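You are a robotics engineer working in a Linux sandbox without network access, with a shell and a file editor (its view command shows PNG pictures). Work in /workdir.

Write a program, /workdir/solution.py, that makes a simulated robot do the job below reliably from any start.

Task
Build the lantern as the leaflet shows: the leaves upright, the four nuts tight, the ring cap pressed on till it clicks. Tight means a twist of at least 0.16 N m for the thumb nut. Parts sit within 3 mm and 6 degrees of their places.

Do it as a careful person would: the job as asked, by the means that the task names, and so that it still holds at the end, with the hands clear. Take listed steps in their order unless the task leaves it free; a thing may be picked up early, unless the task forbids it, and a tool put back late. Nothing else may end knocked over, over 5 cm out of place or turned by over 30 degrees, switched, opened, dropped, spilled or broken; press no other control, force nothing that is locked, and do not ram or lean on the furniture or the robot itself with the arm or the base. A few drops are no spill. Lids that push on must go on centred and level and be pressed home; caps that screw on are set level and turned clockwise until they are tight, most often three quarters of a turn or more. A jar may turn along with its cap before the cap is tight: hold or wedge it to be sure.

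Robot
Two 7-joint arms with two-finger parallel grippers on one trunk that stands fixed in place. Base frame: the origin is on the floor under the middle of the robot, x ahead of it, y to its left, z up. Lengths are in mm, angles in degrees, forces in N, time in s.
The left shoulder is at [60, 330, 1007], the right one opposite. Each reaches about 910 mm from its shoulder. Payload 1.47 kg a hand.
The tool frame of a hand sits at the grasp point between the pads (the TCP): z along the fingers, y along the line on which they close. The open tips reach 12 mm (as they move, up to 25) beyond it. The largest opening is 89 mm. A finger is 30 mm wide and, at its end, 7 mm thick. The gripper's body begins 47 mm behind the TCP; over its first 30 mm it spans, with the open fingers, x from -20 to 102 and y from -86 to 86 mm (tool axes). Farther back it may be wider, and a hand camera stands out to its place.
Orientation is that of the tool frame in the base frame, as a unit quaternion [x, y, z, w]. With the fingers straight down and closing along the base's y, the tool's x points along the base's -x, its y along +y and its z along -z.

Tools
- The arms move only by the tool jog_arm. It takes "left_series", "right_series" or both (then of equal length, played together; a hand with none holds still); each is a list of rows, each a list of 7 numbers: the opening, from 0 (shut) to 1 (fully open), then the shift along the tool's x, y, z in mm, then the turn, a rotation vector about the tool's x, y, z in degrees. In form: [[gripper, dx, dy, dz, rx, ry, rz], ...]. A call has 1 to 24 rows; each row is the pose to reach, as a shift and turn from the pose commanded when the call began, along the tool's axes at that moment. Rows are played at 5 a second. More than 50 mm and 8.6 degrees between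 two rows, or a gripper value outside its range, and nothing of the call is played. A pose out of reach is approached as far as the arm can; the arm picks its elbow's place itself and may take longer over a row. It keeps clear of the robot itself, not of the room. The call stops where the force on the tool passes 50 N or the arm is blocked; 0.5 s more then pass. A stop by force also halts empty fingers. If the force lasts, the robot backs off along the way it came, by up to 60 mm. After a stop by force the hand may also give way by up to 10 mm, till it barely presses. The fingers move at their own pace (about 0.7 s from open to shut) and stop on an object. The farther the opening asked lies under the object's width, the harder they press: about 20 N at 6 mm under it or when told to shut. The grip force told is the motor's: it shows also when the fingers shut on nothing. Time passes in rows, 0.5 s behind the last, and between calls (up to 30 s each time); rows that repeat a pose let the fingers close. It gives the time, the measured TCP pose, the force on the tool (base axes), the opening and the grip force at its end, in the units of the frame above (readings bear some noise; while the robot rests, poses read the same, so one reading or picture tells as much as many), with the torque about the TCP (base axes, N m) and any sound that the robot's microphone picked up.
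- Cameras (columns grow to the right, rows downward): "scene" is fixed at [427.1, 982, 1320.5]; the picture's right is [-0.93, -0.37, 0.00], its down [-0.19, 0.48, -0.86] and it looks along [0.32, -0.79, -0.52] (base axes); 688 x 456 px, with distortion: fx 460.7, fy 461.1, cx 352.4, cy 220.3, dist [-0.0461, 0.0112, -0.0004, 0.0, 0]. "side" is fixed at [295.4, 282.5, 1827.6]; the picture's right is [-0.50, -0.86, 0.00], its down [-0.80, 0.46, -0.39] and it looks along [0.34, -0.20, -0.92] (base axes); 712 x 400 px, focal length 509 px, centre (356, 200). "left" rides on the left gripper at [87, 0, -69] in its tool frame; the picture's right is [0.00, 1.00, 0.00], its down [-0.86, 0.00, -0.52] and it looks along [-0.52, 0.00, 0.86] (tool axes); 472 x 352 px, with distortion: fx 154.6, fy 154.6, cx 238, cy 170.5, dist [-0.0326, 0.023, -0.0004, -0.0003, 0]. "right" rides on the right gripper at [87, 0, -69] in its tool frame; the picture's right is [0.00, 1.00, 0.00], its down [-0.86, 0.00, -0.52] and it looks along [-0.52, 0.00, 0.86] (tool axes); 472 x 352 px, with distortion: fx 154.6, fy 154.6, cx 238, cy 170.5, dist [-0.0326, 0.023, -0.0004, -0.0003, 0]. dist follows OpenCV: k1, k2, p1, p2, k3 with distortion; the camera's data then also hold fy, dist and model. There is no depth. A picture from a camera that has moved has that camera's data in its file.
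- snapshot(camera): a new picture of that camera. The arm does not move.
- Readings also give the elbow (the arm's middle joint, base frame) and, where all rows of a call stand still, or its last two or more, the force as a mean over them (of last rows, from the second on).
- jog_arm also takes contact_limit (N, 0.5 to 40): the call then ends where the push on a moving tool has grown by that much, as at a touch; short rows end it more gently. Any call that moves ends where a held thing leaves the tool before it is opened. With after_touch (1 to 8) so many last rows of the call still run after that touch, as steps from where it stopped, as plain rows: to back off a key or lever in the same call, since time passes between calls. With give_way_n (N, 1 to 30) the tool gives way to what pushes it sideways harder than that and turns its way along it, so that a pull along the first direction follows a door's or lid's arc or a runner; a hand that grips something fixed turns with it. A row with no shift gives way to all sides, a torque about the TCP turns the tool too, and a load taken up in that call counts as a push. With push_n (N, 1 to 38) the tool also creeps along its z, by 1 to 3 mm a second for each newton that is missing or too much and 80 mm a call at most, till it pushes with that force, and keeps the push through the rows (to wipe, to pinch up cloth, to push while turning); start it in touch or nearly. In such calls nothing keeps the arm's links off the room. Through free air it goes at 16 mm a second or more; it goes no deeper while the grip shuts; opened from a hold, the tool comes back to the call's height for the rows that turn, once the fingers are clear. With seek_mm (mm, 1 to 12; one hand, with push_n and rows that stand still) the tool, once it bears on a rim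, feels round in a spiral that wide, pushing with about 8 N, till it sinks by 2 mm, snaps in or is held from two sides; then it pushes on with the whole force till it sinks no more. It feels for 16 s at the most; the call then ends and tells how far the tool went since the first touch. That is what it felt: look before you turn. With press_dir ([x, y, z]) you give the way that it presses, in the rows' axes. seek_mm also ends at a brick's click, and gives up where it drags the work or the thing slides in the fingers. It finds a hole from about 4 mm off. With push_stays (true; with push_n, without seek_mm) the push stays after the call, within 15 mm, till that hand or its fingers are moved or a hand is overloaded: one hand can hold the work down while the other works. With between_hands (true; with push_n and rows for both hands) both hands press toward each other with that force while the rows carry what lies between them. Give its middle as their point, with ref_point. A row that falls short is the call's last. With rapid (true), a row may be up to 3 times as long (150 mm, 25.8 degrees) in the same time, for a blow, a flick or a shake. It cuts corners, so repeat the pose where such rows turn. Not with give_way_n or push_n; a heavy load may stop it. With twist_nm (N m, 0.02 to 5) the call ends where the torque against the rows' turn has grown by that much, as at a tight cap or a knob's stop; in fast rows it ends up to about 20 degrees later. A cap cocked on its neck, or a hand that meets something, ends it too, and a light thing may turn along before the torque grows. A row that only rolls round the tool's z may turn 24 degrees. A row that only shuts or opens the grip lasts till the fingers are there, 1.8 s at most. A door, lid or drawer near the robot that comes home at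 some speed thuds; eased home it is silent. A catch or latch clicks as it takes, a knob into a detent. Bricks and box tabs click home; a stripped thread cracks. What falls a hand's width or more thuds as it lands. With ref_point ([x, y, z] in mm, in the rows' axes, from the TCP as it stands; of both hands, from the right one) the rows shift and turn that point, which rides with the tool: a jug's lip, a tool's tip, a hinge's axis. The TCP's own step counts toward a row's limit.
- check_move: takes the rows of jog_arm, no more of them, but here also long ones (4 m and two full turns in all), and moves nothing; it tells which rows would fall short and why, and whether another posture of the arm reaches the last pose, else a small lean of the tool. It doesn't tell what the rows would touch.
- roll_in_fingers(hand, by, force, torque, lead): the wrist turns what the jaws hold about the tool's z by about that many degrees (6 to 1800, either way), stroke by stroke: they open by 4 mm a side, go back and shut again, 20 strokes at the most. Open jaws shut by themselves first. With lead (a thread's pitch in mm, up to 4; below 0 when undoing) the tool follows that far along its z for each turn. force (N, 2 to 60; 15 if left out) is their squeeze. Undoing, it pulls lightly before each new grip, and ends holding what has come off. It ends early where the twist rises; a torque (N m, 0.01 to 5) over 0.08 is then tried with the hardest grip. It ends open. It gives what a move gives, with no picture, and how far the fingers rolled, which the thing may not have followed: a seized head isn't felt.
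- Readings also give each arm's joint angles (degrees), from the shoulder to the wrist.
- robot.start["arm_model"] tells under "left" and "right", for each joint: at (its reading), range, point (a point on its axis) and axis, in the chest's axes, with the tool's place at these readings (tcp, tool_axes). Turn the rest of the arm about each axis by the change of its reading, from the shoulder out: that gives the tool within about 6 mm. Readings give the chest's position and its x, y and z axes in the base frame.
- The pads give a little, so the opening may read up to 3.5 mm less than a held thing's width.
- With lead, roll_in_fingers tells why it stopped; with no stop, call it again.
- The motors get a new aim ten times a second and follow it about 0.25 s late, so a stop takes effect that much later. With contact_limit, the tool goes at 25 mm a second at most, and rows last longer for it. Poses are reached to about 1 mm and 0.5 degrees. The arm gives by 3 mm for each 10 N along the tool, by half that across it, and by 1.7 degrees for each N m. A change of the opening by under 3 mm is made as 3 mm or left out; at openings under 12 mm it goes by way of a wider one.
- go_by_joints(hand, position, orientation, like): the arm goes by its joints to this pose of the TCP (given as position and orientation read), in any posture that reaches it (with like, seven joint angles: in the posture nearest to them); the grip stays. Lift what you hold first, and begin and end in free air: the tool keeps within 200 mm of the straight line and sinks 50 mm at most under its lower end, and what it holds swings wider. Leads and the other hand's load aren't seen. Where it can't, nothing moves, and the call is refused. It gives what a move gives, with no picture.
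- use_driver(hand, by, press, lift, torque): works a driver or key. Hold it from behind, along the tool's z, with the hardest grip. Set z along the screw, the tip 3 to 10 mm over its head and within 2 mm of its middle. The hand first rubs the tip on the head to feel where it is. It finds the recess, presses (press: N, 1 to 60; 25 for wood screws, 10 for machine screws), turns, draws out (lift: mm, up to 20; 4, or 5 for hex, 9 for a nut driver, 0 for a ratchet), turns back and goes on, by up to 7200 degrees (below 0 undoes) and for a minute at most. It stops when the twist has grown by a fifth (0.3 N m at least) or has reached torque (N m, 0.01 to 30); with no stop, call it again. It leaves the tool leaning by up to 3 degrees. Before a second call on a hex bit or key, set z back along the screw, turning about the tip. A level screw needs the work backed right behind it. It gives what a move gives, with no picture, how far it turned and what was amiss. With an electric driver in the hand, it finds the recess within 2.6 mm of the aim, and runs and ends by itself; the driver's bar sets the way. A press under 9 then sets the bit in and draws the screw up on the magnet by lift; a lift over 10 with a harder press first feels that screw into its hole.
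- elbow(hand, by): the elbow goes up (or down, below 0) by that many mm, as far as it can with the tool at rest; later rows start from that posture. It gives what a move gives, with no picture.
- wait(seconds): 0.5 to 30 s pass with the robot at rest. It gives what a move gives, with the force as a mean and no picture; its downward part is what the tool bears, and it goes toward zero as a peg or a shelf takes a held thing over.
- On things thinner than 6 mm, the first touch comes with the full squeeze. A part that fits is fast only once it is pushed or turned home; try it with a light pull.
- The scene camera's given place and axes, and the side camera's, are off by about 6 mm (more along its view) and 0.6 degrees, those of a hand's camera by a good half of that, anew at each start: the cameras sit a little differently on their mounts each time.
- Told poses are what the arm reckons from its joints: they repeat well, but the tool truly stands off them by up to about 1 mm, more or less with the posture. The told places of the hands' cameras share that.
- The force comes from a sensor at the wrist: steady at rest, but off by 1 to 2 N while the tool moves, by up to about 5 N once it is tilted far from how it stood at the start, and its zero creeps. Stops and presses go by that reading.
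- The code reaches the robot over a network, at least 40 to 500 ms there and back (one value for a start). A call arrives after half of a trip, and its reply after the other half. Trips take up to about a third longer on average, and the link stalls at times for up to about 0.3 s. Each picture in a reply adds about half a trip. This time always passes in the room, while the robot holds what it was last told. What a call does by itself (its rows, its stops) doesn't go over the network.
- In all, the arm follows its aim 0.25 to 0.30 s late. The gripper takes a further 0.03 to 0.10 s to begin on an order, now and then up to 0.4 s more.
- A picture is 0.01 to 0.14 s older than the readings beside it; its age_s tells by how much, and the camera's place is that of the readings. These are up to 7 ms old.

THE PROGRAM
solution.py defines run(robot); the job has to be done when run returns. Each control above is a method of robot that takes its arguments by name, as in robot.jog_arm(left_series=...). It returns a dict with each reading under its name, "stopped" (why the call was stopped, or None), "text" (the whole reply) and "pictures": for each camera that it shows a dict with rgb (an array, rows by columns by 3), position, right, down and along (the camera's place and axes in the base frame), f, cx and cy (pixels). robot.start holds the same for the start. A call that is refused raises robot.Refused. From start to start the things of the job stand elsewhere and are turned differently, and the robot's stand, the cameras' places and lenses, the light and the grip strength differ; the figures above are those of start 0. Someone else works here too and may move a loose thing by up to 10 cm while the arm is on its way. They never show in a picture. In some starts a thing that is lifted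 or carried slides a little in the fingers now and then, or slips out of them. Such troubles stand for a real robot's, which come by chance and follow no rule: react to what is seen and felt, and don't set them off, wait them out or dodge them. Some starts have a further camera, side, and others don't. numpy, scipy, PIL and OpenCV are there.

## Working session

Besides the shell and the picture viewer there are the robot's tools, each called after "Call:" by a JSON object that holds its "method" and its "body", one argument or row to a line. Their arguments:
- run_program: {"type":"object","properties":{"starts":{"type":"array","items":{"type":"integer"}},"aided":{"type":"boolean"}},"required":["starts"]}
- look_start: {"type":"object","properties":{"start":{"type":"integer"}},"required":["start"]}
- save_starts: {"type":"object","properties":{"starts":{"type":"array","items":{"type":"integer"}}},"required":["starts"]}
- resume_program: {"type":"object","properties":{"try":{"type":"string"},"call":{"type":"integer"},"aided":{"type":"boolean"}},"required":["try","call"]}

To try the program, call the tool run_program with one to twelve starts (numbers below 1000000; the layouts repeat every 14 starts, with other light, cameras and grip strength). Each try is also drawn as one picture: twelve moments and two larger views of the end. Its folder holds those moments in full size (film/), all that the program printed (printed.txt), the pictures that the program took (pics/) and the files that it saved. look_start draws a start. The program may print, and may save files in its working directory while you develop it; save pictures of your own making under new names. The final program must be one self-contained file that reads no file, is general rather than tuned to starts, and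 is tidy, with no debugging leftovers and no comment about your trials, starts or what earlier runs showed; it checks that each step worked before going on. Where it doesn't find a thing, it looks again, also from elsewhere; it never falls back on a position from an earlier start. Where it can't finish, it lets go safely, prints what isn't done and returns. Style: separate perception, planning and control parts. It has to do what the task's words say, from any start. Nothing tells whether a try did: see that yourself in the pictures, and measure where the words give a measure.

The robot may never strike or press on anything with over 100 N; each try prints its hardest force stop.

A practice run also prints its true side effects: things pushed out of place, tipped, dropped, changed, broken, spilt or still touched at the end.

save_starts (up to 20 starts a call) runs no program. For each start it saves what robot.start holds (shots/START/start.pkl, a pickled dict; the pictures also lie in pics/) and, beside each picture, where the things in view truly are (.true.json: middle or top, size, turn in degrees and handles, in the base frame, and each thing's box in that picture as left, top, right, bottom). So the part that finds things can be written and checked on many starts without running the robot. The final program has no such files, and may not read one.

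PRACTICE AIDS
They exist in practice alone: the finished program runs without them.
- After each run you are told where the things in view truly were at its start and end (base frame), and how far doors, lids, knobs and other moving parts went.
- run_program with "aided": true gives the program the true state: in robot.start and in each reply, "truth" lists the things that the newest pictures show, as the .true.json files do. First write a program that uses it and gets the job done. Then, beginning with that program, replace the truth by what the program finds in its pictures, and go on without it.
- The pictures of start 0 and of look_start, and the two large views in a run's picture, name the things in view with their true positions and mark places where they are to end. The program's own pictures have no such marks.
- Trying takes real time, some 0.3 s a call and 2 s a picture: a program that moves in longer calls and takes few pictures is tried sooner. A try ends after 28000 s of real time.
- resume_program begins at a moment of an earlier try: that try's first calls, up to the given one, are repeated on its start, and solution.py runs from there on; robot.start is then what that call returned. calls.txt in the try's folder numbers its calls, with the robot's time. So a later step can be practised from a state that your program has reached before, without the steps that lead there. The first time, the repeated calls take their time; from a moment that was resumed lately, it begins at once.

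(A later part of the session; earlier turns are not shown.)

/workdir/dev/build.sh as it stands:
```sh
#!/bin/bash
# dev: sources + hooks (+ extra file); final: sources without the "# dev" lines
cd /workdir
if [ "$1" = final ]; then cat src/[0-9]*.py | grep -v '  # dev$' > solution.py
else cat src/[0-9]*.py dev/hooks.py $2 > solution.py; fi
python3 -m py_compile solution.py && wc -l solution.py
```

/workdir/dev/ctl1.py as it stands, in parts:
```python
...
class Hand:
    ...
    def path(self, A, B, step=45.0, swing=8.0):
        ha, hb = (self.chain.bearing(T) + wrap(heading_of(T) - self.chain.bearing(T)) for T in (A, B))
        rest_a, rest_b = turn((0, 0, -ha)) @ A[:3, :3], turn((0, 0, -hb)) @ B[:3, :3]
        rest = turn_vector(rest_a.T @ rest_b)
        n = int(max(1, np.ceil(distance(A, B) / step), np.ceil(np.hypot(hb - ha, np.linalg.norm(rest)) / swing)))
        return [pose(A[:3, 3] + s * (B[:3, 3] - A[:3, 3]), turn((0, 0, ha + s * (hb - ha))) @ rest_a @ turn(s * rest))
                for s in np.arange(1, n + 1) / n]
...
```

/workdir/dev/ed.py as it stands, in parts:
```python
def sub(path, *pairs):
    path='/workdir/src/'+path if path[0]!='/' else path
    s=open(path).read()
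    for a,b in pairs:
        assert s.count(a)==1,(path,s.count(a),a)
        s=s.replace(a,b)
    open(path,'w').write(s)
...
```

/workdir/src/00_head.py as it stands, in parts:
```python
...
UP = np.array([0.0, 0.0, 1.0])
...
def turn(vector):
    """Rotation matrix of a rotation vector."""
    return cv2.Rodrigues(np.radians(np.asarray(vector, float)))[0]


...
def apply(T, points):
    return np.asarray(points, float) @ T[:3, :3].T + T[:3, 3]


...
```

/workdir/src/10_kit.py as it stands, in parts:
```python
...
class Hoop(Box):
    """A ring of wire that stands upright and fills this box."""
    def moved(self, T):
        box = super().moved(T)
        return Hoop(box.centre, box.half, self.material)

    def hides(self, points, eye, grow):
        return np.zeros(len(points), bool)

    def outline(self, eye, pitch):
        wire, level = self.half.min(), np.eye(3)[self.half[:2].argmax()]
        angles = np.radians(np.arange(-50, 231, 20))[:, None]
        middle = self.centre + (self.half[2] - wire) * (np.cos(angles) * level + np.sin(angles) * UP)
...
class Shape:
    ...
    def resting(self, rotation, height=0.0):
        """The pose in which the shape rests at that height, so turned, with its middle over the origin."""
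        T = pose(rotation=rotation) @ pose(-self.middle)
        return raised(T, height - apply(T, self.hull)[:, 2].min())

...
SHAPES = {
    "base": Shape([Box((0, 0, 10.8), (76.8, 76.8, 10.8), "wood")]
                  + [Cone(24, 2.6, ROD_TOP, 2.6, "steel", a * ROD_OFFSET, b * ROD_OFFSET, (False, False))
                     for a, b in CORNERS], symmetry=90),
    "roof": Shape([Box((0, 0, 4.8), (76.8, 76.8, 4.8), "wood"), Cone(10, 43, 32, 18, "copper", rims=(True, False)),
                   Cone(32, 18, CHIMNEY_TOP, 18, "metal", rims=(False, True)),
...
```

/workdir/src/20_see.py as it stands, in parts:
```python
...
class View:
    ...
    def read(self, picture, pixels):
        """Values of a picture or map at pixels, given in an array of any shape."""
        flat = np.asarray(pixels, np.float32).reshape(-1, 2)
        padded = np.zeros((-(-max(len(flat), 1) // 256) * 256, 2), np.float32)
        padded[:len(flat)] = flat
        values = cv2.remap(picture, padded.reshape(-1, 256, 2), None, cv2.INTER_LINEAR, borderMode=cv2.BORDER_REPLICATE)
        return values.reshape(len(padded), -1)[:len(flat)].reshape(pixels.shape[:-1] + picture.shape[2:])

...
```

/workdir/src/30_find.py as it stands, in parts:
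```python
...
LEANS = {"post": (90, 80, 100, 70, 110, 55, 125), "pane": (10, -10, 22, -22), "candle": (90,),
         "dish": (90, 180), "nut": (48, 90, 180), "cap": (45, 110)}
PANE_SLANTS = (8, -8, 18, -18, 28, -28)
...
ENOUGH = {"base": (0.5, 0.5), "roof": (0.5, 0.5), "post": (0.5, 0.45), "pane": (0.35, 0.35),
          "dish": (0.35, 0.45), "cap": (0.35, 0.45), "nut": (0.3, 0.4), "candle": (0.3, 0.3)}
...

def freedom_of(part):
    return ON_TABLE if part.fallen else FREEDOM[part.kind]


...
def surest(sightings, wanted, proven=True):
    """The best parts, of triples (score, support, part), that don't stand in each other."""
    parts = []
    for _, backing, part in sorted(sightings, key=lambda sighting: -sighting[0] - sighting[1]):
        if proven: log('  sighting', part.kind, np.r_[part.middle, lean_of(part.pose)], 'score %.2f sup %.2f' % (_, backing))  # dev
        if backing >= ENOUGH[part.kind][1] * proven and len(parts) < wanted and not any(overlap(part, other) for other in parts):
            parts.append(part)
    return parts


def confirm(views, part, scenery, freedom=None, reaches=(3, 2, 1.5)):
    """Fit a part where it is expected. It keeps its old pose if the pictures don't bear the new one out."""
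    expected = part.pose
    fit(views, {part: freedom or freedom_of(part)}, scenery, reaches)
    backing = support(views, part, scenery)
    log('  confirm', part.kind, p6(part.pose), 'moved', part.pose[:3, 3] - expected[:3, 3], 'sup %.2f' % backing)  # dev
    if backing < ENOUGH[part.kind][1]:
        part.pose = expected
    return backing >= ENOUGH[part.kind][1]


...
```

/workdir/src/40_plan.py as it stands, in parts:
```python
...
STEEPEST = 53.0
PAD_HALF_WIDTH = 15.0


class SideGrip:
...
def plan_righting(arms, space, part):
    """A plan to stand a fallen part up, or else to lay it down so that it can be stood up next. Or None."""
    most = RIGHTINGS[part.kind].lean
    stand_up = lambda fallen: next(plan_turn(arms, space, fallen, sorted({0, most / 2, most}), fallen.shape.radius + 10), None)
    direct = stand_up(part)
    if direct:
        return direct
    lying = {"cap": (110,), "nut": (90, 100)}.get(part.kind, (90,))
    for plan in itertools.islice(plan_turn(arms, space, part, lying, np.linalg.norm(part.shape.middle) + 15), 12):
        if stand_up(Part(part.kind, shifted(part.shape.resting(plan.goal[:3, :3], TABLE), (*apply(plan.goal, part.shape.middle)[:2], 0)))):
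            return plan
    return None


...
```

```bash
cd /workdir && grep -n "cap\|TROUBLE\|STOCK" runs/025_start75/log.txt | cut -c1-220 | head -70; cat dev/hooks.py
```

```text
41:  sighting cap [576.5  601.78 756.35   0.  ] score 0.67 sup 0.26
42:  sighting cap [581.71 588.35 774.35   0.  ] score 0.38 sup 0.27
43:  sighting cap [580.13 577.41 785.78 110.  ] score 0.35 sup 0.21
44:  sighting cap [574.   564.32 785.78 110.  ] score 0.21 sup 0.14
96:EXAMINE cap [576.5  601.78 756.35] lean 0
98:  sighting cap [576.62 598.43 761.28 105.95] score 0.63 sup 0.53
99:  sighting cap [576.55 592.19 756.35   0.  ] score 0.65 sup 0.15
100:  sighting cap [582.78 591.93 787.17  45.  ] score 0.31 sup 0.15
101:  sighting cap [591.05 612.62 767.78 110.  ] score 0.21 sup 0.13
118:STOCK base [708.26  77.36 740.    -0.    -0.    15.78] {} t 791.7
119:  v001 base [0.3 0.4] yaw -0.2 | roof [-0.   0.2  0. ] yaw -0.1 | post [-0.4 -0.6  0.4] yaw 0.9 | post [0.4 0.  0.4] yaw 0.0 | post [-0.2  0.1  0.4] yaw -0.6 | pane [-0.1  1.1  0.4] yaw -0.3 | pane [-0.5  1.4  0.4] y
120:PICK cap [583.98 584.54] left cost 55 head -65 -> -90 tilt 54 to [555.   189.41 749.57]
122:  v002 pre_cap cap est-true [-0.4  1.9  0.2] yaw -6.5 tilt 106 foot 719.0
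123:  confirm cap [ 584.4   585.77  765.78 -109.64   41.19   69.17] moved [0.42 1.24 0.  ] sup 0.31
124:TROUBLE the cap isn't where it was
141:  sighting cap [575.62 597.55 761.45 106.78] score 0.54 sup 0.44
142:  sighting cap [574.53 601.01 756.35   0.  ] score 0.55 sup 0.34
143:  sighting cap [592.89 579.64 787.17  45.  ] score 0.26 sup 0.29
144:EXAMINE cap [575.62 597.55 761.45] lean 107
145:  sighting cap [576.47 592.2  767.78 110.  ] score 0.56 sup 0.32
146:  sighting cap [576.3  594.5  756.35   0.  ] score 0.58 sup 0.13
164:  sighting cap [576.25 592.45 767.78 110.  ] score 0.59 sup 0.33
165:  sighting cap [576.34 596.05 756.35   0.  ] score 0.61 sup 0.13
185:  sighting cap [575.68 596.38 762.29 108.48] score 0.64 sup 0.33
186:  sighting cap [575.94 600.97 756.35   0.  ] score 0.65 sup 0.20
187:  sighting cap [581.01 591.45 787.17  45.  ] score 0.33 sup 0.18
188:STOCK base [708.32  77.46 740.    -0.    -0.    15.85] {'cap': 1} t 1058.8


import pickle, time, sys, copyreg, io, traceback
np.set_printoptions(precision=2,suppress=True,linewidth=250)
LOG=open('log.txt','w') if not globals().get('OFFLINE') else sys.stdout
QUIET=[False]
def log(*a):
    if not QUIET[0]: print(*a,file=LOG,flush=True)
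def show(h,tag=''):
    extra=[l[:200] for l in h.reply['text'].split('\n') if not l.startswith(('left_','right_','t:','chest','left joints','right joints'))]
    log(tag,h.side[0],'t',h.reply['t'],h.at[:3,3],'d',h.at[:3,3]-h.aim[:3,3],'F',h.force,'M',h.moment,'w',h.width,*extra)
def p6(T): return np.r_[T[:3,3],turn_vector(T)]
NM={'lantern base':'base','lantern roof':'roof','corner post':'post','thumb nut':'nut','candle dish':'dish','lantern candle':'candle','ring cap':'cap','leaf pane':'pane'}
def truth_of(replies,kind,near):
    ts=[t for r in replies for t in r.get('truth',[]) if NM.get(t['name'])==kind]
    return min(ts,key=lambda t:np.linalg.norm(np.array(t['centre'])-near),default=None)
def tline(replies,part,T):
    c=apply(T,(0,0,part.shape.height/2 if part.kind!='base' else 81.5)); t=truth_of(replies,part.kind,c)
    if not t: return '%s ?'%part.kind
    per={'base':90,'roof':90,'post':360,'pane':180,'cap':180}.get(part.kind)
    return '%s est-true %s yaw %s tilt %s foot %s'%(part.kind,(c-t['centre'])[:3 if part.kind!='base' else 2].round(1),per and round(wrap(yaw_of(T)-t['yaw'],per),1),t['tilt'],t['foot_top_z'][0])
class _P(pickle.Pickler):
    """Pickles the program's own classes by name, and leaves out the robot."""
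    def persistent_id(self,o):
        if isinstance(o,type) and globals().get(o.__name__) is o and o.__module__==Part.__module__: return ('class',o.__name__)
        if o is self.robot: return ('robot',)
class _U(pickle.Unpickler):
    def persistent_load(self,k): return globals()[k[1]] if k[0]=='class' else self.robot
def dump(o,path,robot):
    p=_P(open(path,'wb'),2); p.robot=robot or object(); p.dump(o)
def undump(path,robot=None):
    u=_U(open(path,'rb')); u.robot=robot; return u.load()
COUNT=[0,0]
def keep(hd,tag,views,part,seat=None):
    COUNT[0]+=1; rs=[v.reply for v in views]
    dump(dict(scene=hd.scene,part=part,seat=seat,views=[(v.camera,v.reply['pictures'][v.camera.name],v.tools,v.openings) for v in views],truth=[r.get('truth') for r in rs]),'v%03d_%s.pkl'%(COUNT[0],tag),hd.rig.robot)
    T=hd.scene.lantern.pose@seat if seat is not None else part.pose_in(views[0].tools)
    log('  v%03d'%COUNT[0],tag,*([tline(rs,part,T)]+([tline(rs,hd.scene.lantern,hd.scene.lantern.pose)] if tag[:3]!='pre' else []) if 'truth' in rs[0] else []))
def stock_log(job,views):
    COUNT[0]+=1; rs=[v.reply for v in views]
    dump(dict(scene=job.scene,views=[(v.camera,v.reply['pictures'][v.camera.name],v.tools,v.openings) for v in views]),'v%03d_stock.pkl'%COUNT[0],job.robot)
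    if 'truth' in rs[0]: log('  v%03d'%COUNT[0],' | '.join(tline(rs,p,p.pose).replace('est-true ','').split(' tilt')[0].replace(' yaw None','') for p in [job.scene.lantern]+job.scene.loose))
def checkpoint(job,name,args):
    COUNT[1]+=1; t=job.robot.wait(seconds=0.5)['t']
    for h in job.rig.hands: h.reply={k:v for k,v in h.reply.items() if k not in ('pictures','truth')}
    for v in job.survey: v.maps={}
    sv=job.survey; job.survey=[(v.camera,v.reply['pictures'][v.camera.name],v.tools,v.openings) for v in sv] if len(job.studied)<8 and job.scene.open_seats['pane'] else sv and [None]
    dump(job,'c%02d.pkl'%COUNT[1],job.robot); job.survey=sv; log('== c%02d'%COUNT[1],name,args,'t',t)
_run=run
def run(robot):
    try: _run(robot)
    except Exception: log(traceback.format_exc()); raise
```

```bash
cd /workdir && sed -n 252,262p runs/024_start79/log.txt | cut -c1-260; ls runs/024_start79 runs/024_start79/film; awk '$0 ~ /10[4-9][0-9]\.|11[0-1][0-9]\./' runs/024_start79/calls.txt | head -30 | cut -c1-250; tail -20 runs/024_start79/printed.txt | cut -c1-300
```

```text
  v004 pre_candle candle est-true [293.5 -50.6 739.5] yaw None tilt 90 foot -9.0
  confirm candle [ 585.62  -46.07  760.73 -111.38   28.81  110.67] moved [0.67 0.64 0.  ] sup 0.04
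TROUBLE the candle isn't where it was
  off r t 1105.6 [541.9 -21.2 969.4] d [ 1.9 -1.2 -0.6] F [-0.6  0.1  0.4] M [-0.02 -0.06 -0.05] w 88.3
  off l t 1119.3 [700.3 301.3 968.1] d [ 0.3  1.3 -1.9] F [ 0.1  0.4 -0.7] M [-0.04 -0.01 -0.02] w 88.3
  off l t 1126.4 [681.4  81.4 968.6] d [ 1.4  1.4 -1.4] F [ 0.1  0.6 -0.9] M [-0.08 -0.04 -0.05] w 88.3
  confirm roof [739.52 -65.67 740.    -0.    -0.     4.49] moved [-0.05  0.17 -0.  ] sup 0.87
  confirm post [ 792.43 -275.4   745.99   -0.11    0.25   25.61] moved [-0.36  0.36 -0.  ] sup 0.88
  confirm post [ 725.4  -305.47  745.99    0.08    0.04   27.49] moved [ 0.26  0.94 -0.  ] sup 0.73
  confirm post [ 765.89 -215.07  746.      0.12   -0.2    24.61] moved [-0.14  0.1  -0.  ] sup 0.61
  confirm pane [672.6  544.72 746.01   0.84  -0.11  -0.48] moved [ 0.05 -0.03 -0.  ] sup 0.80
runs/024_start79:
c01.pkl
calls.txt
film
film.png
log.txt
pics
printed.txt
solution.py
v001_stock.pkl
v002_pre_candle.pkl
v003_stock.pkl
v004_pre_candle.pkl
v005_stock.pkl

runs/024_start79/film:
00_0s.png
01_40s.png
02_96s.png
03_148s.png
04_213s.png
05_303s.png
06_377s.png
07_637s.png
08_916s.png
09_1146s.png
10_1341s.png
11_1566s.png
341 1040.8 s jog_arm
342 1046.5 s jog_arm
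343 1052.1 s jog_arm
344 1053.5 s jog_arm
345 1053.7 s snapshot
346 1070.2 s jog_arm
347 1075.8 s jog_arm
348 1078.0 s jog_arm
349 1078.2 s snapshot
350 1083.9 s jog_arm
351 1085.9 s jog_arm
352 1087.5 s go_by_joints
353 1088.7 s wait
354 1090.0 s wait
355 1092.4 s jog_arm
356 1092.6 s snapshot
357 1095.9 s jog_arm
358 1096.1 s snapshot
359 1098.6 s jog_arm
360 1098.8 s snapshot
361 1101.9 s jog_arm
362 1102.1 s snapshot
363 1105.6 s jog_arm
364 1105.8 s snapshot
365 1109.2 s jog_arm
366 1110.6 s go_by_joints
367 1113.0 s jog_arm
368 1113.2 s snapshot
369 1116.5 s jog_arm
370 1116.7 s snapshot
```

```bash
cd /workdir && cat dev/ed.py && cp -r src dev/old/src_v7 && python3 - <<'E'
exec(open('dev/ed.py').read())
sub('src/10_kit.py',('''        return Hoop(box.centre, box.half, self.material)

''','''        return Hoop(box.centre, box.half, self.material)

    def hull(self, grow=0.0):
        angles, thin = np.radians(np.arange(0, 360, 15))[:, None], np.eye(3)[self.half.argmin()]
        rim = np.cos(angles) * (1 - thin - UP) + np.sin(angles) * UP
        return self.centre + (self.half + grow) * np.vstack([rim - thin, rim + thin])

'''))
sub('src/30_find.py',('''def freedom_of(part):''','''def least_support(part):
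    """A fallen cap shows its underside, whose edges are faint."""
    return ENOUGH[part.kind][1] * (0.6 if part.kind == "cap" and part.fallen else 1)


def freedom_of(part):'''),
('backing >= ENOUGH[part.kind][1] * proven','backing >= least_support(part) * proven'),
('''    if backing < ENOUGH[part.kind][1]:
        part.pose = expected
    return backing >= ENOUGH[part.kind][1]''','''    if backing < least_support(part):
        part.pose = expected
    return backing >= least_support(part)'''),
('"cap": (45, 110)}','"cap": (45, 107)}'))
sub('src/40_plan.py',('''{"cap": (110,),''','''{"cap": (107,),'''),
('np.linalg.norm(part.shape.middle) + 15), 12)','np.linalg.norm(part.shape.middle) + ROOM_TO_ROLL), 12)'),
('PAD_HALF_WIDTH = 15.0\n','PAD_HALF_WIDTH = 15.0\nROOM_TO_ROLL = 40.0\n'))
E
dev/build.sh dev dev/e_right.py && cat dev/t_part.py | head -40 && python3 - <<'E'
import sys; sys.path.insert(0,'dev')
from load import *
s=SHAPES['cap']; print(s.height,s.middle,s.radius)
for l in (45,100,105,107,110,117): print(l, apply(s.resting(turn((0,l,0))),s.middle))
E
```

```text
def sub(path, *pairs):
    path='/workdir/src/'+path if path[0]!='/' else path
    s=open(path).read()
    for a,b in pairs:
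        assert s.count(a)==1,(path,s.count(a),a)
        s=s.replace(a,b)
    open(path,'w').write(s)
def cut(path,a,b,new):
    path='/workdir/src/'+path if path[0]!='/' else path
    s=open(path).read(); i=s.index(a); j=s.index(b,i) if b else len(s); open(path,'w').write(s[:i]+new+s[j:])
2704 solution.py
exec(open('/workdir/dev/load.py').read())
kind=sys.argv[1]; ims=[]
for f in sys.argv[2:]:
    run,n=f.split(':'); d=load_views(glob.glob(f'/workdir/runs/{run}/v{int(n):03d}_*.pkl')[0]); sc=d['scene']; p=d.get('part') or ([q for q in sc.supply(kind) if q.fallen] or sc.supply(kind) or [p])[0]
    if 'part' in d: fit(d['views'],{p:freedom_of(p)},sc.things(),(6,3,1.5,1.5))
    for v in nearest_views(d['views'],p.middle,4):
        im=overlay(v,[p],sc.things(),4); print(f,'%.2f'%support([v],p,sc.things()),end='; ')
        c=(v.project(p.middle[None])[0][0]*4).astype(int); im=cv2.copyMakeBorder(im,200,200,200,200,0)
        ims.append(im[c[1]+25:c[1]+375,c[0]+25:c[0]+375])
tile(ims,5)
55.0 [-0.    0.   16.35] 24.9
45 [ 0.    0.   29.17]
100 [ 0.    0.   23.19]
105 [ 0.    0.   24.98]
107 [ 0.    0.   26.12]
110 [ 0.    0.   27.78]
117 [ 0.    0.   31.36]Traceback (most recent call last):
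  File "<stdin>", line 2, in <module>
  File "<string>", line 3, in sub
FileNotFoundError: [Errno 2] No such file or directory: '/workdir/src/src/10_kit.py'
```

```bash
cd /workdir && python3 - <<'E'
exec(open('dev/ed.py').read())
sub('10_kit.py',('''        return Hoop(box.centre, box.half, self.material)

''','''        return Hoop(box.centre, box.half, self.material)

    def hull(self, grow=0.0):
        angles, thin = np.radians(np.arange(0, 360, 15))[:, None], np.eye(3)[self.half.argmin()]
        rim = np.cos(angles) * (1 - thin - UP) + np.sin(angles) * UP
        return self.centre + (self.half + grow) * np.vstack([rim - thin, rim + thin])

'''))
sub('30_find.py',('''def freedom_of(part):''','''def least_support(part):
    """A fallen cap shows its underside, whose edges are faint."""
    return ENOUGH[part.kind][1] * (0.6 if part.kind == "cap" and part.fallen else 1)


def freedom_of(part):'''),
('backing >= ENOUGH[part.kind][1] * proven','backing >= least_support(part) * proven'),
('''    if backing < ENOUGH[part.kind][1]:
        part.pose = expected
    return backing >= ENOUGH[part.kind][1]''','''    if backing < least_support(part):
        part.pose = expected
    return backing >= least_support(part)'''),
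('"cap": (45, 110)}','"cap": (45, 107)}'))
sub('40_plan.py',('''{"cap": (110,),''','''{"cap": (107,),'''),
('np.linalg.norm(part.shape.middle) + 15), 12)','np.linalg.norm(part.shape.middle) + ROOM_TO_ROLL), 12)'),
('PAD_HALF_WIDTH = 15.0\n','PAD_HALF_WIDTH = 15.0\nROOM_TO_ROLL = 40.0\n'))
E
dev/build.sh dev dev/e_right.py && python3 - <<'E'
import sys; sys.path.insert(0,'dev')
from load import *
s=SHAPES['cap']; print(s.height,s.middle,s.radius)
for l in (45,100,105,107,110,117): print(l, apply(s.resting(turn((0,l,0))),s.middle))
E
```

```text
2715 solution.py
55.0 [-0.    0.   16.35] 24.9
45 [ 0.    0.   29.17]
100 [ 0.    0.   23.19]
105 [ 0.    0.   22.07]
107 [ 0.    0.   22.26]
110 [ 0.    0.   23.36]
117 [ 0.    0.   25.99]
```

Call:
{"method": "resume_program", "body": {
  "try": "019_start75",
  "call": 151,
  "aided": true
}}

```text
start 75: the program ran to its end; ended at 1038 s after 161 calls; force stops 0; side effects: none; picture: runs/026_start75/film.png
truly, at the start (base frame, mm): lantern base middle [708.0, 77.0, 822.0], turned 16.0 degrees; candle dish middle [881.0, 159.0, 750.0], turned -74.0 degrees; lantern candle middle [531.0, 595.0, 778.0], turned 158.0 degrees; corner post middle [682.0, -272.0, 808.0], turned 54.0 degrees; leaf pane middle [601.0, 439.0, 805.0], turned -6.0 degrees; corner post middle [643.0, -325.0, 808.0], turned 54.0 degrees; leaf pane middle [596.0, 391.0, 805.0], turned -6.0 degrees; corner post middle [741.0, -316.0, 808.0], turned 54.0 degrees; leaf pane middle [591.0, 344.0, 805.0], turned -6.0 degrees; corner post middle [702.0, -369.0, 808.0], turned 54.0 degrees; leaf pane middle [586.0, 296.0, 805.0], turned -6.0 degrees; lantern roof middle [624.0, -132.0, 774.0], turned -95.0 degrees; ring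 cap middle [614.0, 544.0, 767.0], turned -163.0 degrees; thumb nut middle [721.0, 362.0, 748.0], turned -53.0 degrees; thumb nut middle [533.0, 112.0, 748.0], turned 93.0 degrees; thumb nut middle [527.0, 9.0, 748.0], turned -23.0 degrees
truly, at the end (base frame, mm): lantern base middle [708.0, 77.0, 822.0], turned 16.0 degrees; candle dish middle [881.0, 159.0, 750.0], turned -74.0 degrees; lantern candle middle [556.0, 540.0, 778.0], turned 159.0 degrees; corner post middle [682.0, -272.0, 808.0], turned 54.0 degrees; leaf pane middle [601.0, 439.0, 805.0], turned -6.0 degrees; corner post middle [643.0, -325.0, 808.0], turned 54.0 degrees; leaf pane middle [596.0, 391.0, 805.0], turned -6.0 degrees; corner post middle [741.0, -316.0, 808.0], turned 53.0 degrees; leaf pane middle [591.0, 344.0, 805.0], turned -6.0 degrees; corner post middle [710.0, -372.0, 815.0], turned 54.0 degrees; leaf pane middle [583.0, 296.0, 813.0], turned -6.0 degrees; lantern roof middle [624.0, -132.0, 774.0], turned -95.0 degrees; ring cap middle [551.0, 193.0, 767.0], turned 174.0 degrees; thumb nut middle [705.0, 314.0, 748.0], turned -52.0 degrees; thumb nut middle [532.0, 112.0, 748.0], turned 73.0 degrees; thumb nut middle [527.0, 9.0, 748.0], turned -23.0 degrees
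```

```bash
cd /workdir && dev/build.sh final && python3 - <<'E'
import ast,re,collections
s=open('solution.py').read(); t=ast.parse(s)
defs=[]
for n in ast.walk(t):
    if isinstance(n,(ast.FunctionDef,ast.ClassDef)): defs.append(n.name)
    if isinstance(n,ast.Attribute) and isinstance(n.ctx,ast.Store): defs.append(n.attr)
for n in t.body:
    if isinstance(n,ast.Assign):
        for x in ast.walk(n.targets[0]):
            if isinstance(x,ast.Name): defs.append(x.id)
loads=collections.Counter()
for n in ast.walk(t):
    if isinstance(n,ast.Name) and isinstance(n.ctx,ast.Load): loads[n.id]+=1
    if isinstance(n,ast.Attribute) and isinstance(n.ctx,ast.Load): loads[n.attr]+=1
print('unused',sorted({d for d in defs if not loads[d]}))
for f in ast.walk(t):
    if isinstance(f,ast.FunctionDef):
        st={x.id for x in ast.walk(f) if isinstance(x,ast.Name) and isinstance(x.ctx,ast.Store)}|{a.arg for a in f.args.args}
        ld={x.id for x in ast.walk(f) if isinstance(x,ast.Name) and isinstance(x.ctx,ast.Load)}
        u=st-ld-{'_','self'}
        if u: print(f.name,u)
L=s.split('\n'); print(collections.Counter(min(len(l)//10*10,160) for l in L if len(l)>100))
for i,l in enumerate(L,1):
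    if len(l)>120: print(i,len(l),l.strip()[:170])
E
python3 -m pyflakes solution.py 2>&1 | head
```

```text
2594 solution.py
unused ['RIGID', '__init__', 'moment']
hides {'eye', 'grow'}
outline {'pitch'}
Counter({100: 129, 110: 88, 120: 58, 130: 9, 140: 1})
426 121 found = [(None, self.tools[side], solid) for side in self.tools for solid in gripper_solids(self.openings[side])]
543 125 inner, outer = (view.read(view.map(material), line[chosen] + k * self.across[chosen, None]) for k in (-2, 2))
550 121 miss = steps[best] + np.clip(0.25 * (before - after) / np.minimum(before - 2 * peak + after, -1e-6), -0.25, 0.25)
576 137 `slack` gives the same for the views that may move; with `calibrate` the cameras' seats are fitted too. `scenery` may hide the parts.
594 124 rows = {part: twist_rows(apply(inverse(frame), edges.points), slopes @ view.pose[:3, :3].T @ frame[:3, :3])}
595 122 rows.update({thing: -twist_rows(edges.local, slopes) for thing in (view, view.camera) if thing in column})
653 121 self.slices[height].append((view, near[inside], pixels[inside].astype(np.float32), points[near[inside]]))
670 125 total[cells] += ramp(np.sqrt(crosswise) - np.sqrt(lengthwise), 1.0, 6.0 if feature == "faint edge" else 12.0)
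734 122 ("leaf", 0.3, stroke((-24, 0, 54), (24, 0, 54), 10)), ("amber", 0.1, stroke((-49, 0, 94), (49, 0, 94), 14))],
786 131 return [SHAPES[kind].resting(turn((0, 0, yaw)) @ turn(tip), height) for tip in tips for yaw in (yaws if tip[1] < 180 else [0])]
827 123 """Pairs of (score, part) for parts of a kind that may stand at `height` in what the known things leave unexplained."""
879 128 if backing >= least_support(part) * proven and len(parts) < wanted and not any(overlap(part, other) for other in parts):
941 124 darkness = view.read(view.map("thin and dark"), view.project(points)[0])[view.sees(points, view.obstacles(scenery))]
958 124 self.origin, self.cell, x, y = np.array([overhead.x[0, 0], overhead.y[0, 0]]), overhead.cell, overhead.x, overhead.y
973 122 self.leaflet = (ndimage.distance_transform_edt(1 - leaflet) - ndimage.distance_transform_edt(leaflet)) * self.cell
1012 122 return 3 if swung else 1.2, 0.3, 1 if swung else 0.15, 0.1, 4 if swung else 0.1, 3 if kind in ("roof", "cap") else 0.1
1016 121 """How squarely what a hand holds is seen from the side: 1 along the line on which the fingers close, 0 across it."""
1068 121 self.loose = [part for part in self.loose if self.seat_under(part, 30) is None and confirm(views, part, scenery)]
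1103 121 trial = Part("base", raised(where, -height) @ upright(0, 0, 0, yaw), self.lantern and self.lantern.shape)
1128 126 self.racks += [rack_under(part) for part in found if abs(part.pose[2, 3] - TABLE - RACK_FLOOR) < 1 and kind in RACKED]
1133 128 return not self.table or min(self.table.inside(foot)[0], self.table.leaflet_gap(foot)[0], OUT_OF_REACH - foot[0, 0]) > 0
1139 128 for score, part in candidates(views, kind, self.lacking(kind), self.parts(), RACK_FLOOR, around(first.xy, 190))]
1147 134 floors = self.floors() + [(RACK_FLOOR, window) for height, window in self.floors() if height == RACK_THICK and kind == "pane"]
1150 125 if score > 0.2 and self.on_table(trials[0]) and not any(overlap(trials[0], part) for part in self.parts())]
1152 132 sightings = [(score, *settle_fallen(views, trials, self.things())) for score, trials in places[:8 if kind in RACKED else 4]]
1291 128 return [pose(A[:3, 3] + s * (B[:3, 3] - A[:3, 3]), turn((0, 0, first + s * (last - first))) @ lean_a @ turn(s * change))
1306 125 gaps = [self.table.leaflet_gap(corners).min(), 10 * (corners[:, 2].min() - TABLE), wrist[2] - FOREARM_RADIUS - TABLE,
1336 121 up, across, down = ([arm.within_reach(T) for T in arm.blend(P, Q, 25)] for P, Q in zip(corners, corners[1:]))
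1447 121 self.costs[key] = visit_cost(arm, self.space, where @ self.grip.tool(heading, tilt), self.grip.opening, rise)
1461 132 options.append(Carry(cost, arm, part, grip.tool(heading, tilt), goal @ upright(0, 0, 0, yaw), grip.opening))
1463 123 return next((option for option in options[:12] if option.has_route(self.space, hover_height(part, fitting))), None)
1500 127 for spot in free_spots(planner.arms, planner.space, planner.part.shape.radius, goal[:2, 3])[:25] if kind != "pane" else ():
1568 122 fingers = np.vstack([gripper_solids(opening)[k].hull() for opening in (self.opening, self.width) for k in (2, 5)])
1575 129 taking, putting = (apply(T @ tool, fingers)[:, 2].min() + shifts @ (T @ tool)[2, :3] for T in (part.pose, self.rest))
1577 123 cost = np.where((firmness > 0.3) & (drop <= how.drop), 25 * (1 - firmness) + drop + 0.1 * shifts[:, 2], np.inf)
1583 121 and min(solid.gap(passing).min() for solid in gripper_solids(self.opening) + [HAND_CAMERA]) > 3):
1591 121 takes = [(cost + visit_cost(arm, space, self.part.pose @ hold, self.opening, look_height(self.part)), hold, drop)
1603 122 for (spin, roll), tilt, side, lean in itertools.product(spins, (52, 45, 38, 30, 15, 0, -20, -40), (1, -1), leans):
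1613 130 spots = {arm: free_spots([arm], space, radius, arm.shoulder[:2] + 500 * unit(part.xy - arm.shoulder[:2]))[:8] for arm in arms}
1632 127 stand_up = lambda fallen: next(plan_turn(arms, space, fallen, sorted({0, most / 2, most}), fallen.shape.radius + 10), None)
1637 124 for plan in itertools.islice(plan_turn(arms, space, part, lying, np.linalg.norm(part.shape.middle) + ROOM_TO_ROLL), 12):
1638 139 if stand_up(Part(part.kind, shifted(part.shape.resting(plan.goal[:3, :3], TABLE), (*apply(plan.goal, part.shape.middle)[:2], 0)))):
1662 128 touches.append((0.3 * tilt + sum(visit_cost(arm, space, shifted(T, s), 0, 30) for s in (0 * shift, shift)), arm, T))
1761 131 return max(overhang + 15, 0) + 0.5 * max(farthest - 640, 0) + 2 * max(farthest - 675, 0) + 0.25 * sum(tilts) + 0.5 * max(tilts)
1770 126 self.lane = [towed(start, rod, end, length, share) for length in TRAILER_LENGTHS for share in np.linspace(0.15, 1, 6)]
1862 121 rows = [[min(self.opening / FULL_OPENING, 1.0), *(back @ T)[:3, 3].tolist(), *turn_vector(back @ T).tolist()]
1923 123 reply = self.read(self.robot.roll_in_fingers(hand=self.side, by=angle, force=15, torque=torque, lead=THREAD_PITCH))
2012 122 """Views from sides that lie as far apart as the hands can get. `options` gives the looks that an arm can take."""
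2017 127 hand, azimuth, _, T = options.pop(np.argmax([min(spread(option[1]), 110) - 0.3 * option[2] for option in options]))
2051 129 for T in side_on_poses(holder.arm, holder.aim, holder.load, eye) if side_share(holder.aim, eye) < SIDE_ON + 0.05 else ():
2162 123 if not confirm([view], part, self.scene.things(), PANE_EDGE_ON if part.kind == "pane" else None, (6, 3, 1.5, 1.5)):
2317 122 hand.ease(raised(goal, min(hand.aim[2, 3] - goal[2, 3], fitting.entry + 14)), raised(goal, fitting.entry + 6))
2441 144 leads = self.scene.search(views, part.kind) + [lead for lead in leads if lead.kind != part.kind or lead in self.scene.loose]
2451 122 fit(views, {part: freedom_of(part) for part in parts}, scenery, (2, 1.5), {view: ARM_SLACK for view in views})
2465 127 tows = plan_tows(scene.lantern, arms, suppliers, self.rig.planning_space(scene.lantern, *scene.small()), scene.small())
2519 129 raise Trouble(f"there is no way to bring the {kind} to its place" if scene.supply(kind) else f"no {kind} is to be found")
2524 127 plan = part.fallen and part.kind in RIGHTINGS and plan_righting(self.rig.arms, self.rig.planning_space(part), part)
2531 122 """Slide one of these parts, which the fingers can't get round, out into the open. Tells whether there was one."""
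2533 130 plan = (part.fallen or part.kind in ("nut", "dish")) and plan_drag(self.rig.arms, self.rig.planning_space(part), part)
2540 122 """Mount a part that stands, by way of a spot on the table if one grip won't do. Tells whether there was a way."""
2583 121 return ", ".join(f"{len(seats)} x {kind}" for kind, seats in self.scene.open_seats.items() if seats) or "nothing"
python3.13: No module named pyflakes
```

```bash
cd /workdir && export OMP_NUM_THREADS=1 && nproc && cat dev/dry.py | head -50 && cat dev/t_search.py | head -30 && dev/build.sh dev && cp -r src dev/old/src_v8 && (time python3 dev/dry.py 0 5 8 > /tmp/dry_before.txt) 2>&1 | tail -3; tail -5 /tmp/dry_before.txt | cut -c1-250
```

```text
1
"""Planning only: perfect perception, moves happen at once."""
exec(open('/workdir/dev/load.py').read())
import os
class FakeRobot:
    class Refused(Exception): pass
    def __init__(s,n): s.start=pickle.load(open(f'/workdir/shots/{n%14}/start.pkl','rb'))
    def wait(s,seconds): return s.start
def checkpoint(*a): pass
def stock(s):
    src=s if os.path.exists(f'/tmp/stock{s}.pkl') else 1
    parts,racks,tb=pickle.load(open(f'/tmp/stock{src}.pkl','rb')); table=TableTop.__new__(TableTop); table.__dict__=tb
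    if src==s: parts=[Part(*p) for p in parts]
    else:
        parts=true_parts(s); table.leaflet=table.leaflet*0+(980-table.origin[0]-table.cell*np.arange(len(table.leaflet)))[:,None]
        sp=Space(parts,table,{}); parts.append(Part('nut',free_spots([Arm(FakeRobot(s).start,k) for k in ('left','right')],sp,12,(700,200))[0]))
    return parts,table
def dry(s,parts,table,verbose=True):
    job=Job(FakeRobot(s)); sc=job.scene; rig=job.rig; hd=job.handling; out=[]
    sc.table=table; sc.lantern=[p for p in parts if p.kind=='base'][0]; sc.loose=[p for p in parts if p.kind!='base']; sc.racks=[rack_under(p) for p in parts if p.kind in RACKED]
    def play(h,poses,**o):
        for T in poses: assert h.arm.spare(T)>-4,('reach',h.arm.spare(T),p6(T))
        h.aim=h.at=poses[-1]; h.width=GRIPS[h.load.kind].width if h.load else h.opening; return dict(stopped=None)
    Hand.play=play; Hand.refresh=lambda h:0; Hand.holds=lambda h,w:True
    def swing(h,g): h.aim=h.at=g
    Hand.swing_to=swing; Hand.unwind=lambda h:None; Hand.roll=lambda h,a,t:(a,True); Rig.look=lambda r,h:None
    G=globals(); G.update(keep=lambda *a:None,show=lambda *a:None,confirm=lambda *a:True,lower=lambda h,g,e,p:h.play([g]) or 1,feel_slide=lambda *a:0,click_on=lambda *a:True,tighten=lambda *a:6)
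    Scene.gauge=lambda *a:(1,1); Scene.seen_on_seat=lambda *a:1
    def ts(): job.clear_hands(); job.survey=[1]
    def study(ps):
        n=len(rig.look_at(np.array([*np.mean([p.xy for p in ps],0),810]),3)); job.studied.update(ps)
        if n<3: out.append('only %d views of %s'%(n,ps[0].kind))
    job.take_stock=ts; job.study=study
    def lg(*a):
        if a[0]=='PICK': out.append('%s%s%s%s'%(a[1][:3],a[3][0].upper(),a[6][5:] if a[6][5:]!='0' else '','' if a[8][2]>741 else '>')+'/'+a[4][5:])
        elif a[0]=='TOW': out.append('TOW%s(%d,%d,%d)'%(a[4][0].upper(),*a[3][0][:2],wrap(a[3][0][5],90)))
        elif a[0]=='SITE': out.append('[%.0f/%.0f]'%(a[1],a[3] or -1))
        elif a[0] in('TROUBLE','  NO WATCHER'): out.append('!'+str(a[-1]).strip())
    G['log']=lg; t0=time.time()
    try: job.build(); ok=True
    except Trouble as e: ok=False
    if verbose or not ok: print(s,'OK' if ok else 'FAIL','%.0fs'%(time.time()-t0),' '.join(out),flush=True)
    return ok
if __name__=='__main__':
    for s in map(int,sys.argv[1:]): dry(s,*stock(s))
exec(open('/workdir/dev/drops.py').read().split("if __name__")[0])
def say(*a): print(*a,flush=True)
def seen_log():
    out=[]
    def lg(*a):
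        if a[0]=='  sighting': out.append('%s %s'%(a[2].round(0).astype(int).tolist(),a[3].replace('score ','').replace('sup ','')))
    globals()['log']=lg; return out
mode=sys.argv[1]
if mode=='drops':
  kinds=sys.argv[2].split(',')
  for s in map(int,sys.argv[3:]) if len(sys.argv)>3 else ALL:
    d=drops(s); sc=d['scene']; vs=d['views']+(sum(d['close'],[]) if 'close' in kinds else [])
    for p in sc.parts()+sc.racks: p.shape=SHAPES[p.kind]
    for kind in filter(sc.lacking,SEARCH_ORDER):
        if kind not in kinds: continue
        out=seen_log(); t0=time.time(); n=len(sc.loose); sc.search(vs,kind); found=sc.loose[n:]; tr=[t for t in d['true'] if NM[t['name']]==kind]
        mid=lambda p: apply(p.pose,(0,0,p.shape.height/2))
        res=[]
        for t in tr:
            p=min(found,key=lambda p:np.linalg.norm(mid(p)-t['centre']),default=None); e=p and np.linalg.norm(mid(p)-t['centre'])
            res.append('%s lean %d: %s'%(np.round(t['centre']).astype(int).tolist(),t['tilt'],'err %.0f lean %.0f'%(e,lean_of(p.pose)) if p and e<20 else 'MISSED'))
        false=[p.middle.round(0) for p in found if not any(np.linalg.norm(mid(p)-t['centre'])<20 for t in tr)]
        say(s,kind,'%.0fs'%(time.time()-t0),'; '.join(res),'FALSE %s'%false if false else ''); say('     ',' | '.join(out[:4]))
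else:
  for a in sys.argv[2:]:
    run,n=a.split(':'); d=load_views(glob.glob('/workdir/runs/%s/v%03d_*'%(run.replace('/','_start'),int(n)))[0]); sc,vs=d['scene'],d['views']
    for p in sc.loose+sc.racks: p.shape=SHAPES[p.kind]
    say('#',a,len(vs),{k:sc.lacking(k) for k in SEATS if sc.lacking(k)},'next',sc.next_kind())
    kinds=[k for k in SEARCH_ORDER if sc.lacking(k)] or [sc.next_kind()]
    for kind in kinds:
2689 solution.py
real	1m3.489s
user	1m3.313s
sys	0m0.084s
0 OK 22s [inf/93] canL>/0 nutL>/1 nutR>/2 nutL>/3 TOWR(603,110,27) disL/15 canL/10 posR6/10 posR30/18 posR6/23 posR30/23 panL/12 panL/12 panL/14 panL/8 rooR12/11 nutL/15 nutL/16 nutR/17 nutL36>/21 nutL/21 capL/6
5 OK 21s [inf/64] nutR>/1 nutL>/3 TOWL(603,109,27) disL42>/55 disL/18 canL/9 posR6/11 posR24/16 posR12/22 posR30/27 panL/11 panL/4 panL/10 panL/4 rooR12/9 nutL/17 nutR/17 nutL/18 nutR48>/30 nutL/22 capL/3
8 OK 20s [inf/175] disL>/3 nutL12>/10 nutR>/5 nutL>/2 TOWL(606,57,43) disL/15 canL/13 posR/10 posR/7 posR24/15 posR24/18 panL6/13 panL12/24 panL6/25 panL6/8 rooR6/7 nutL/16 nutL/17 nutR/17 nutR30>/19 nutL/28 capL/2
```

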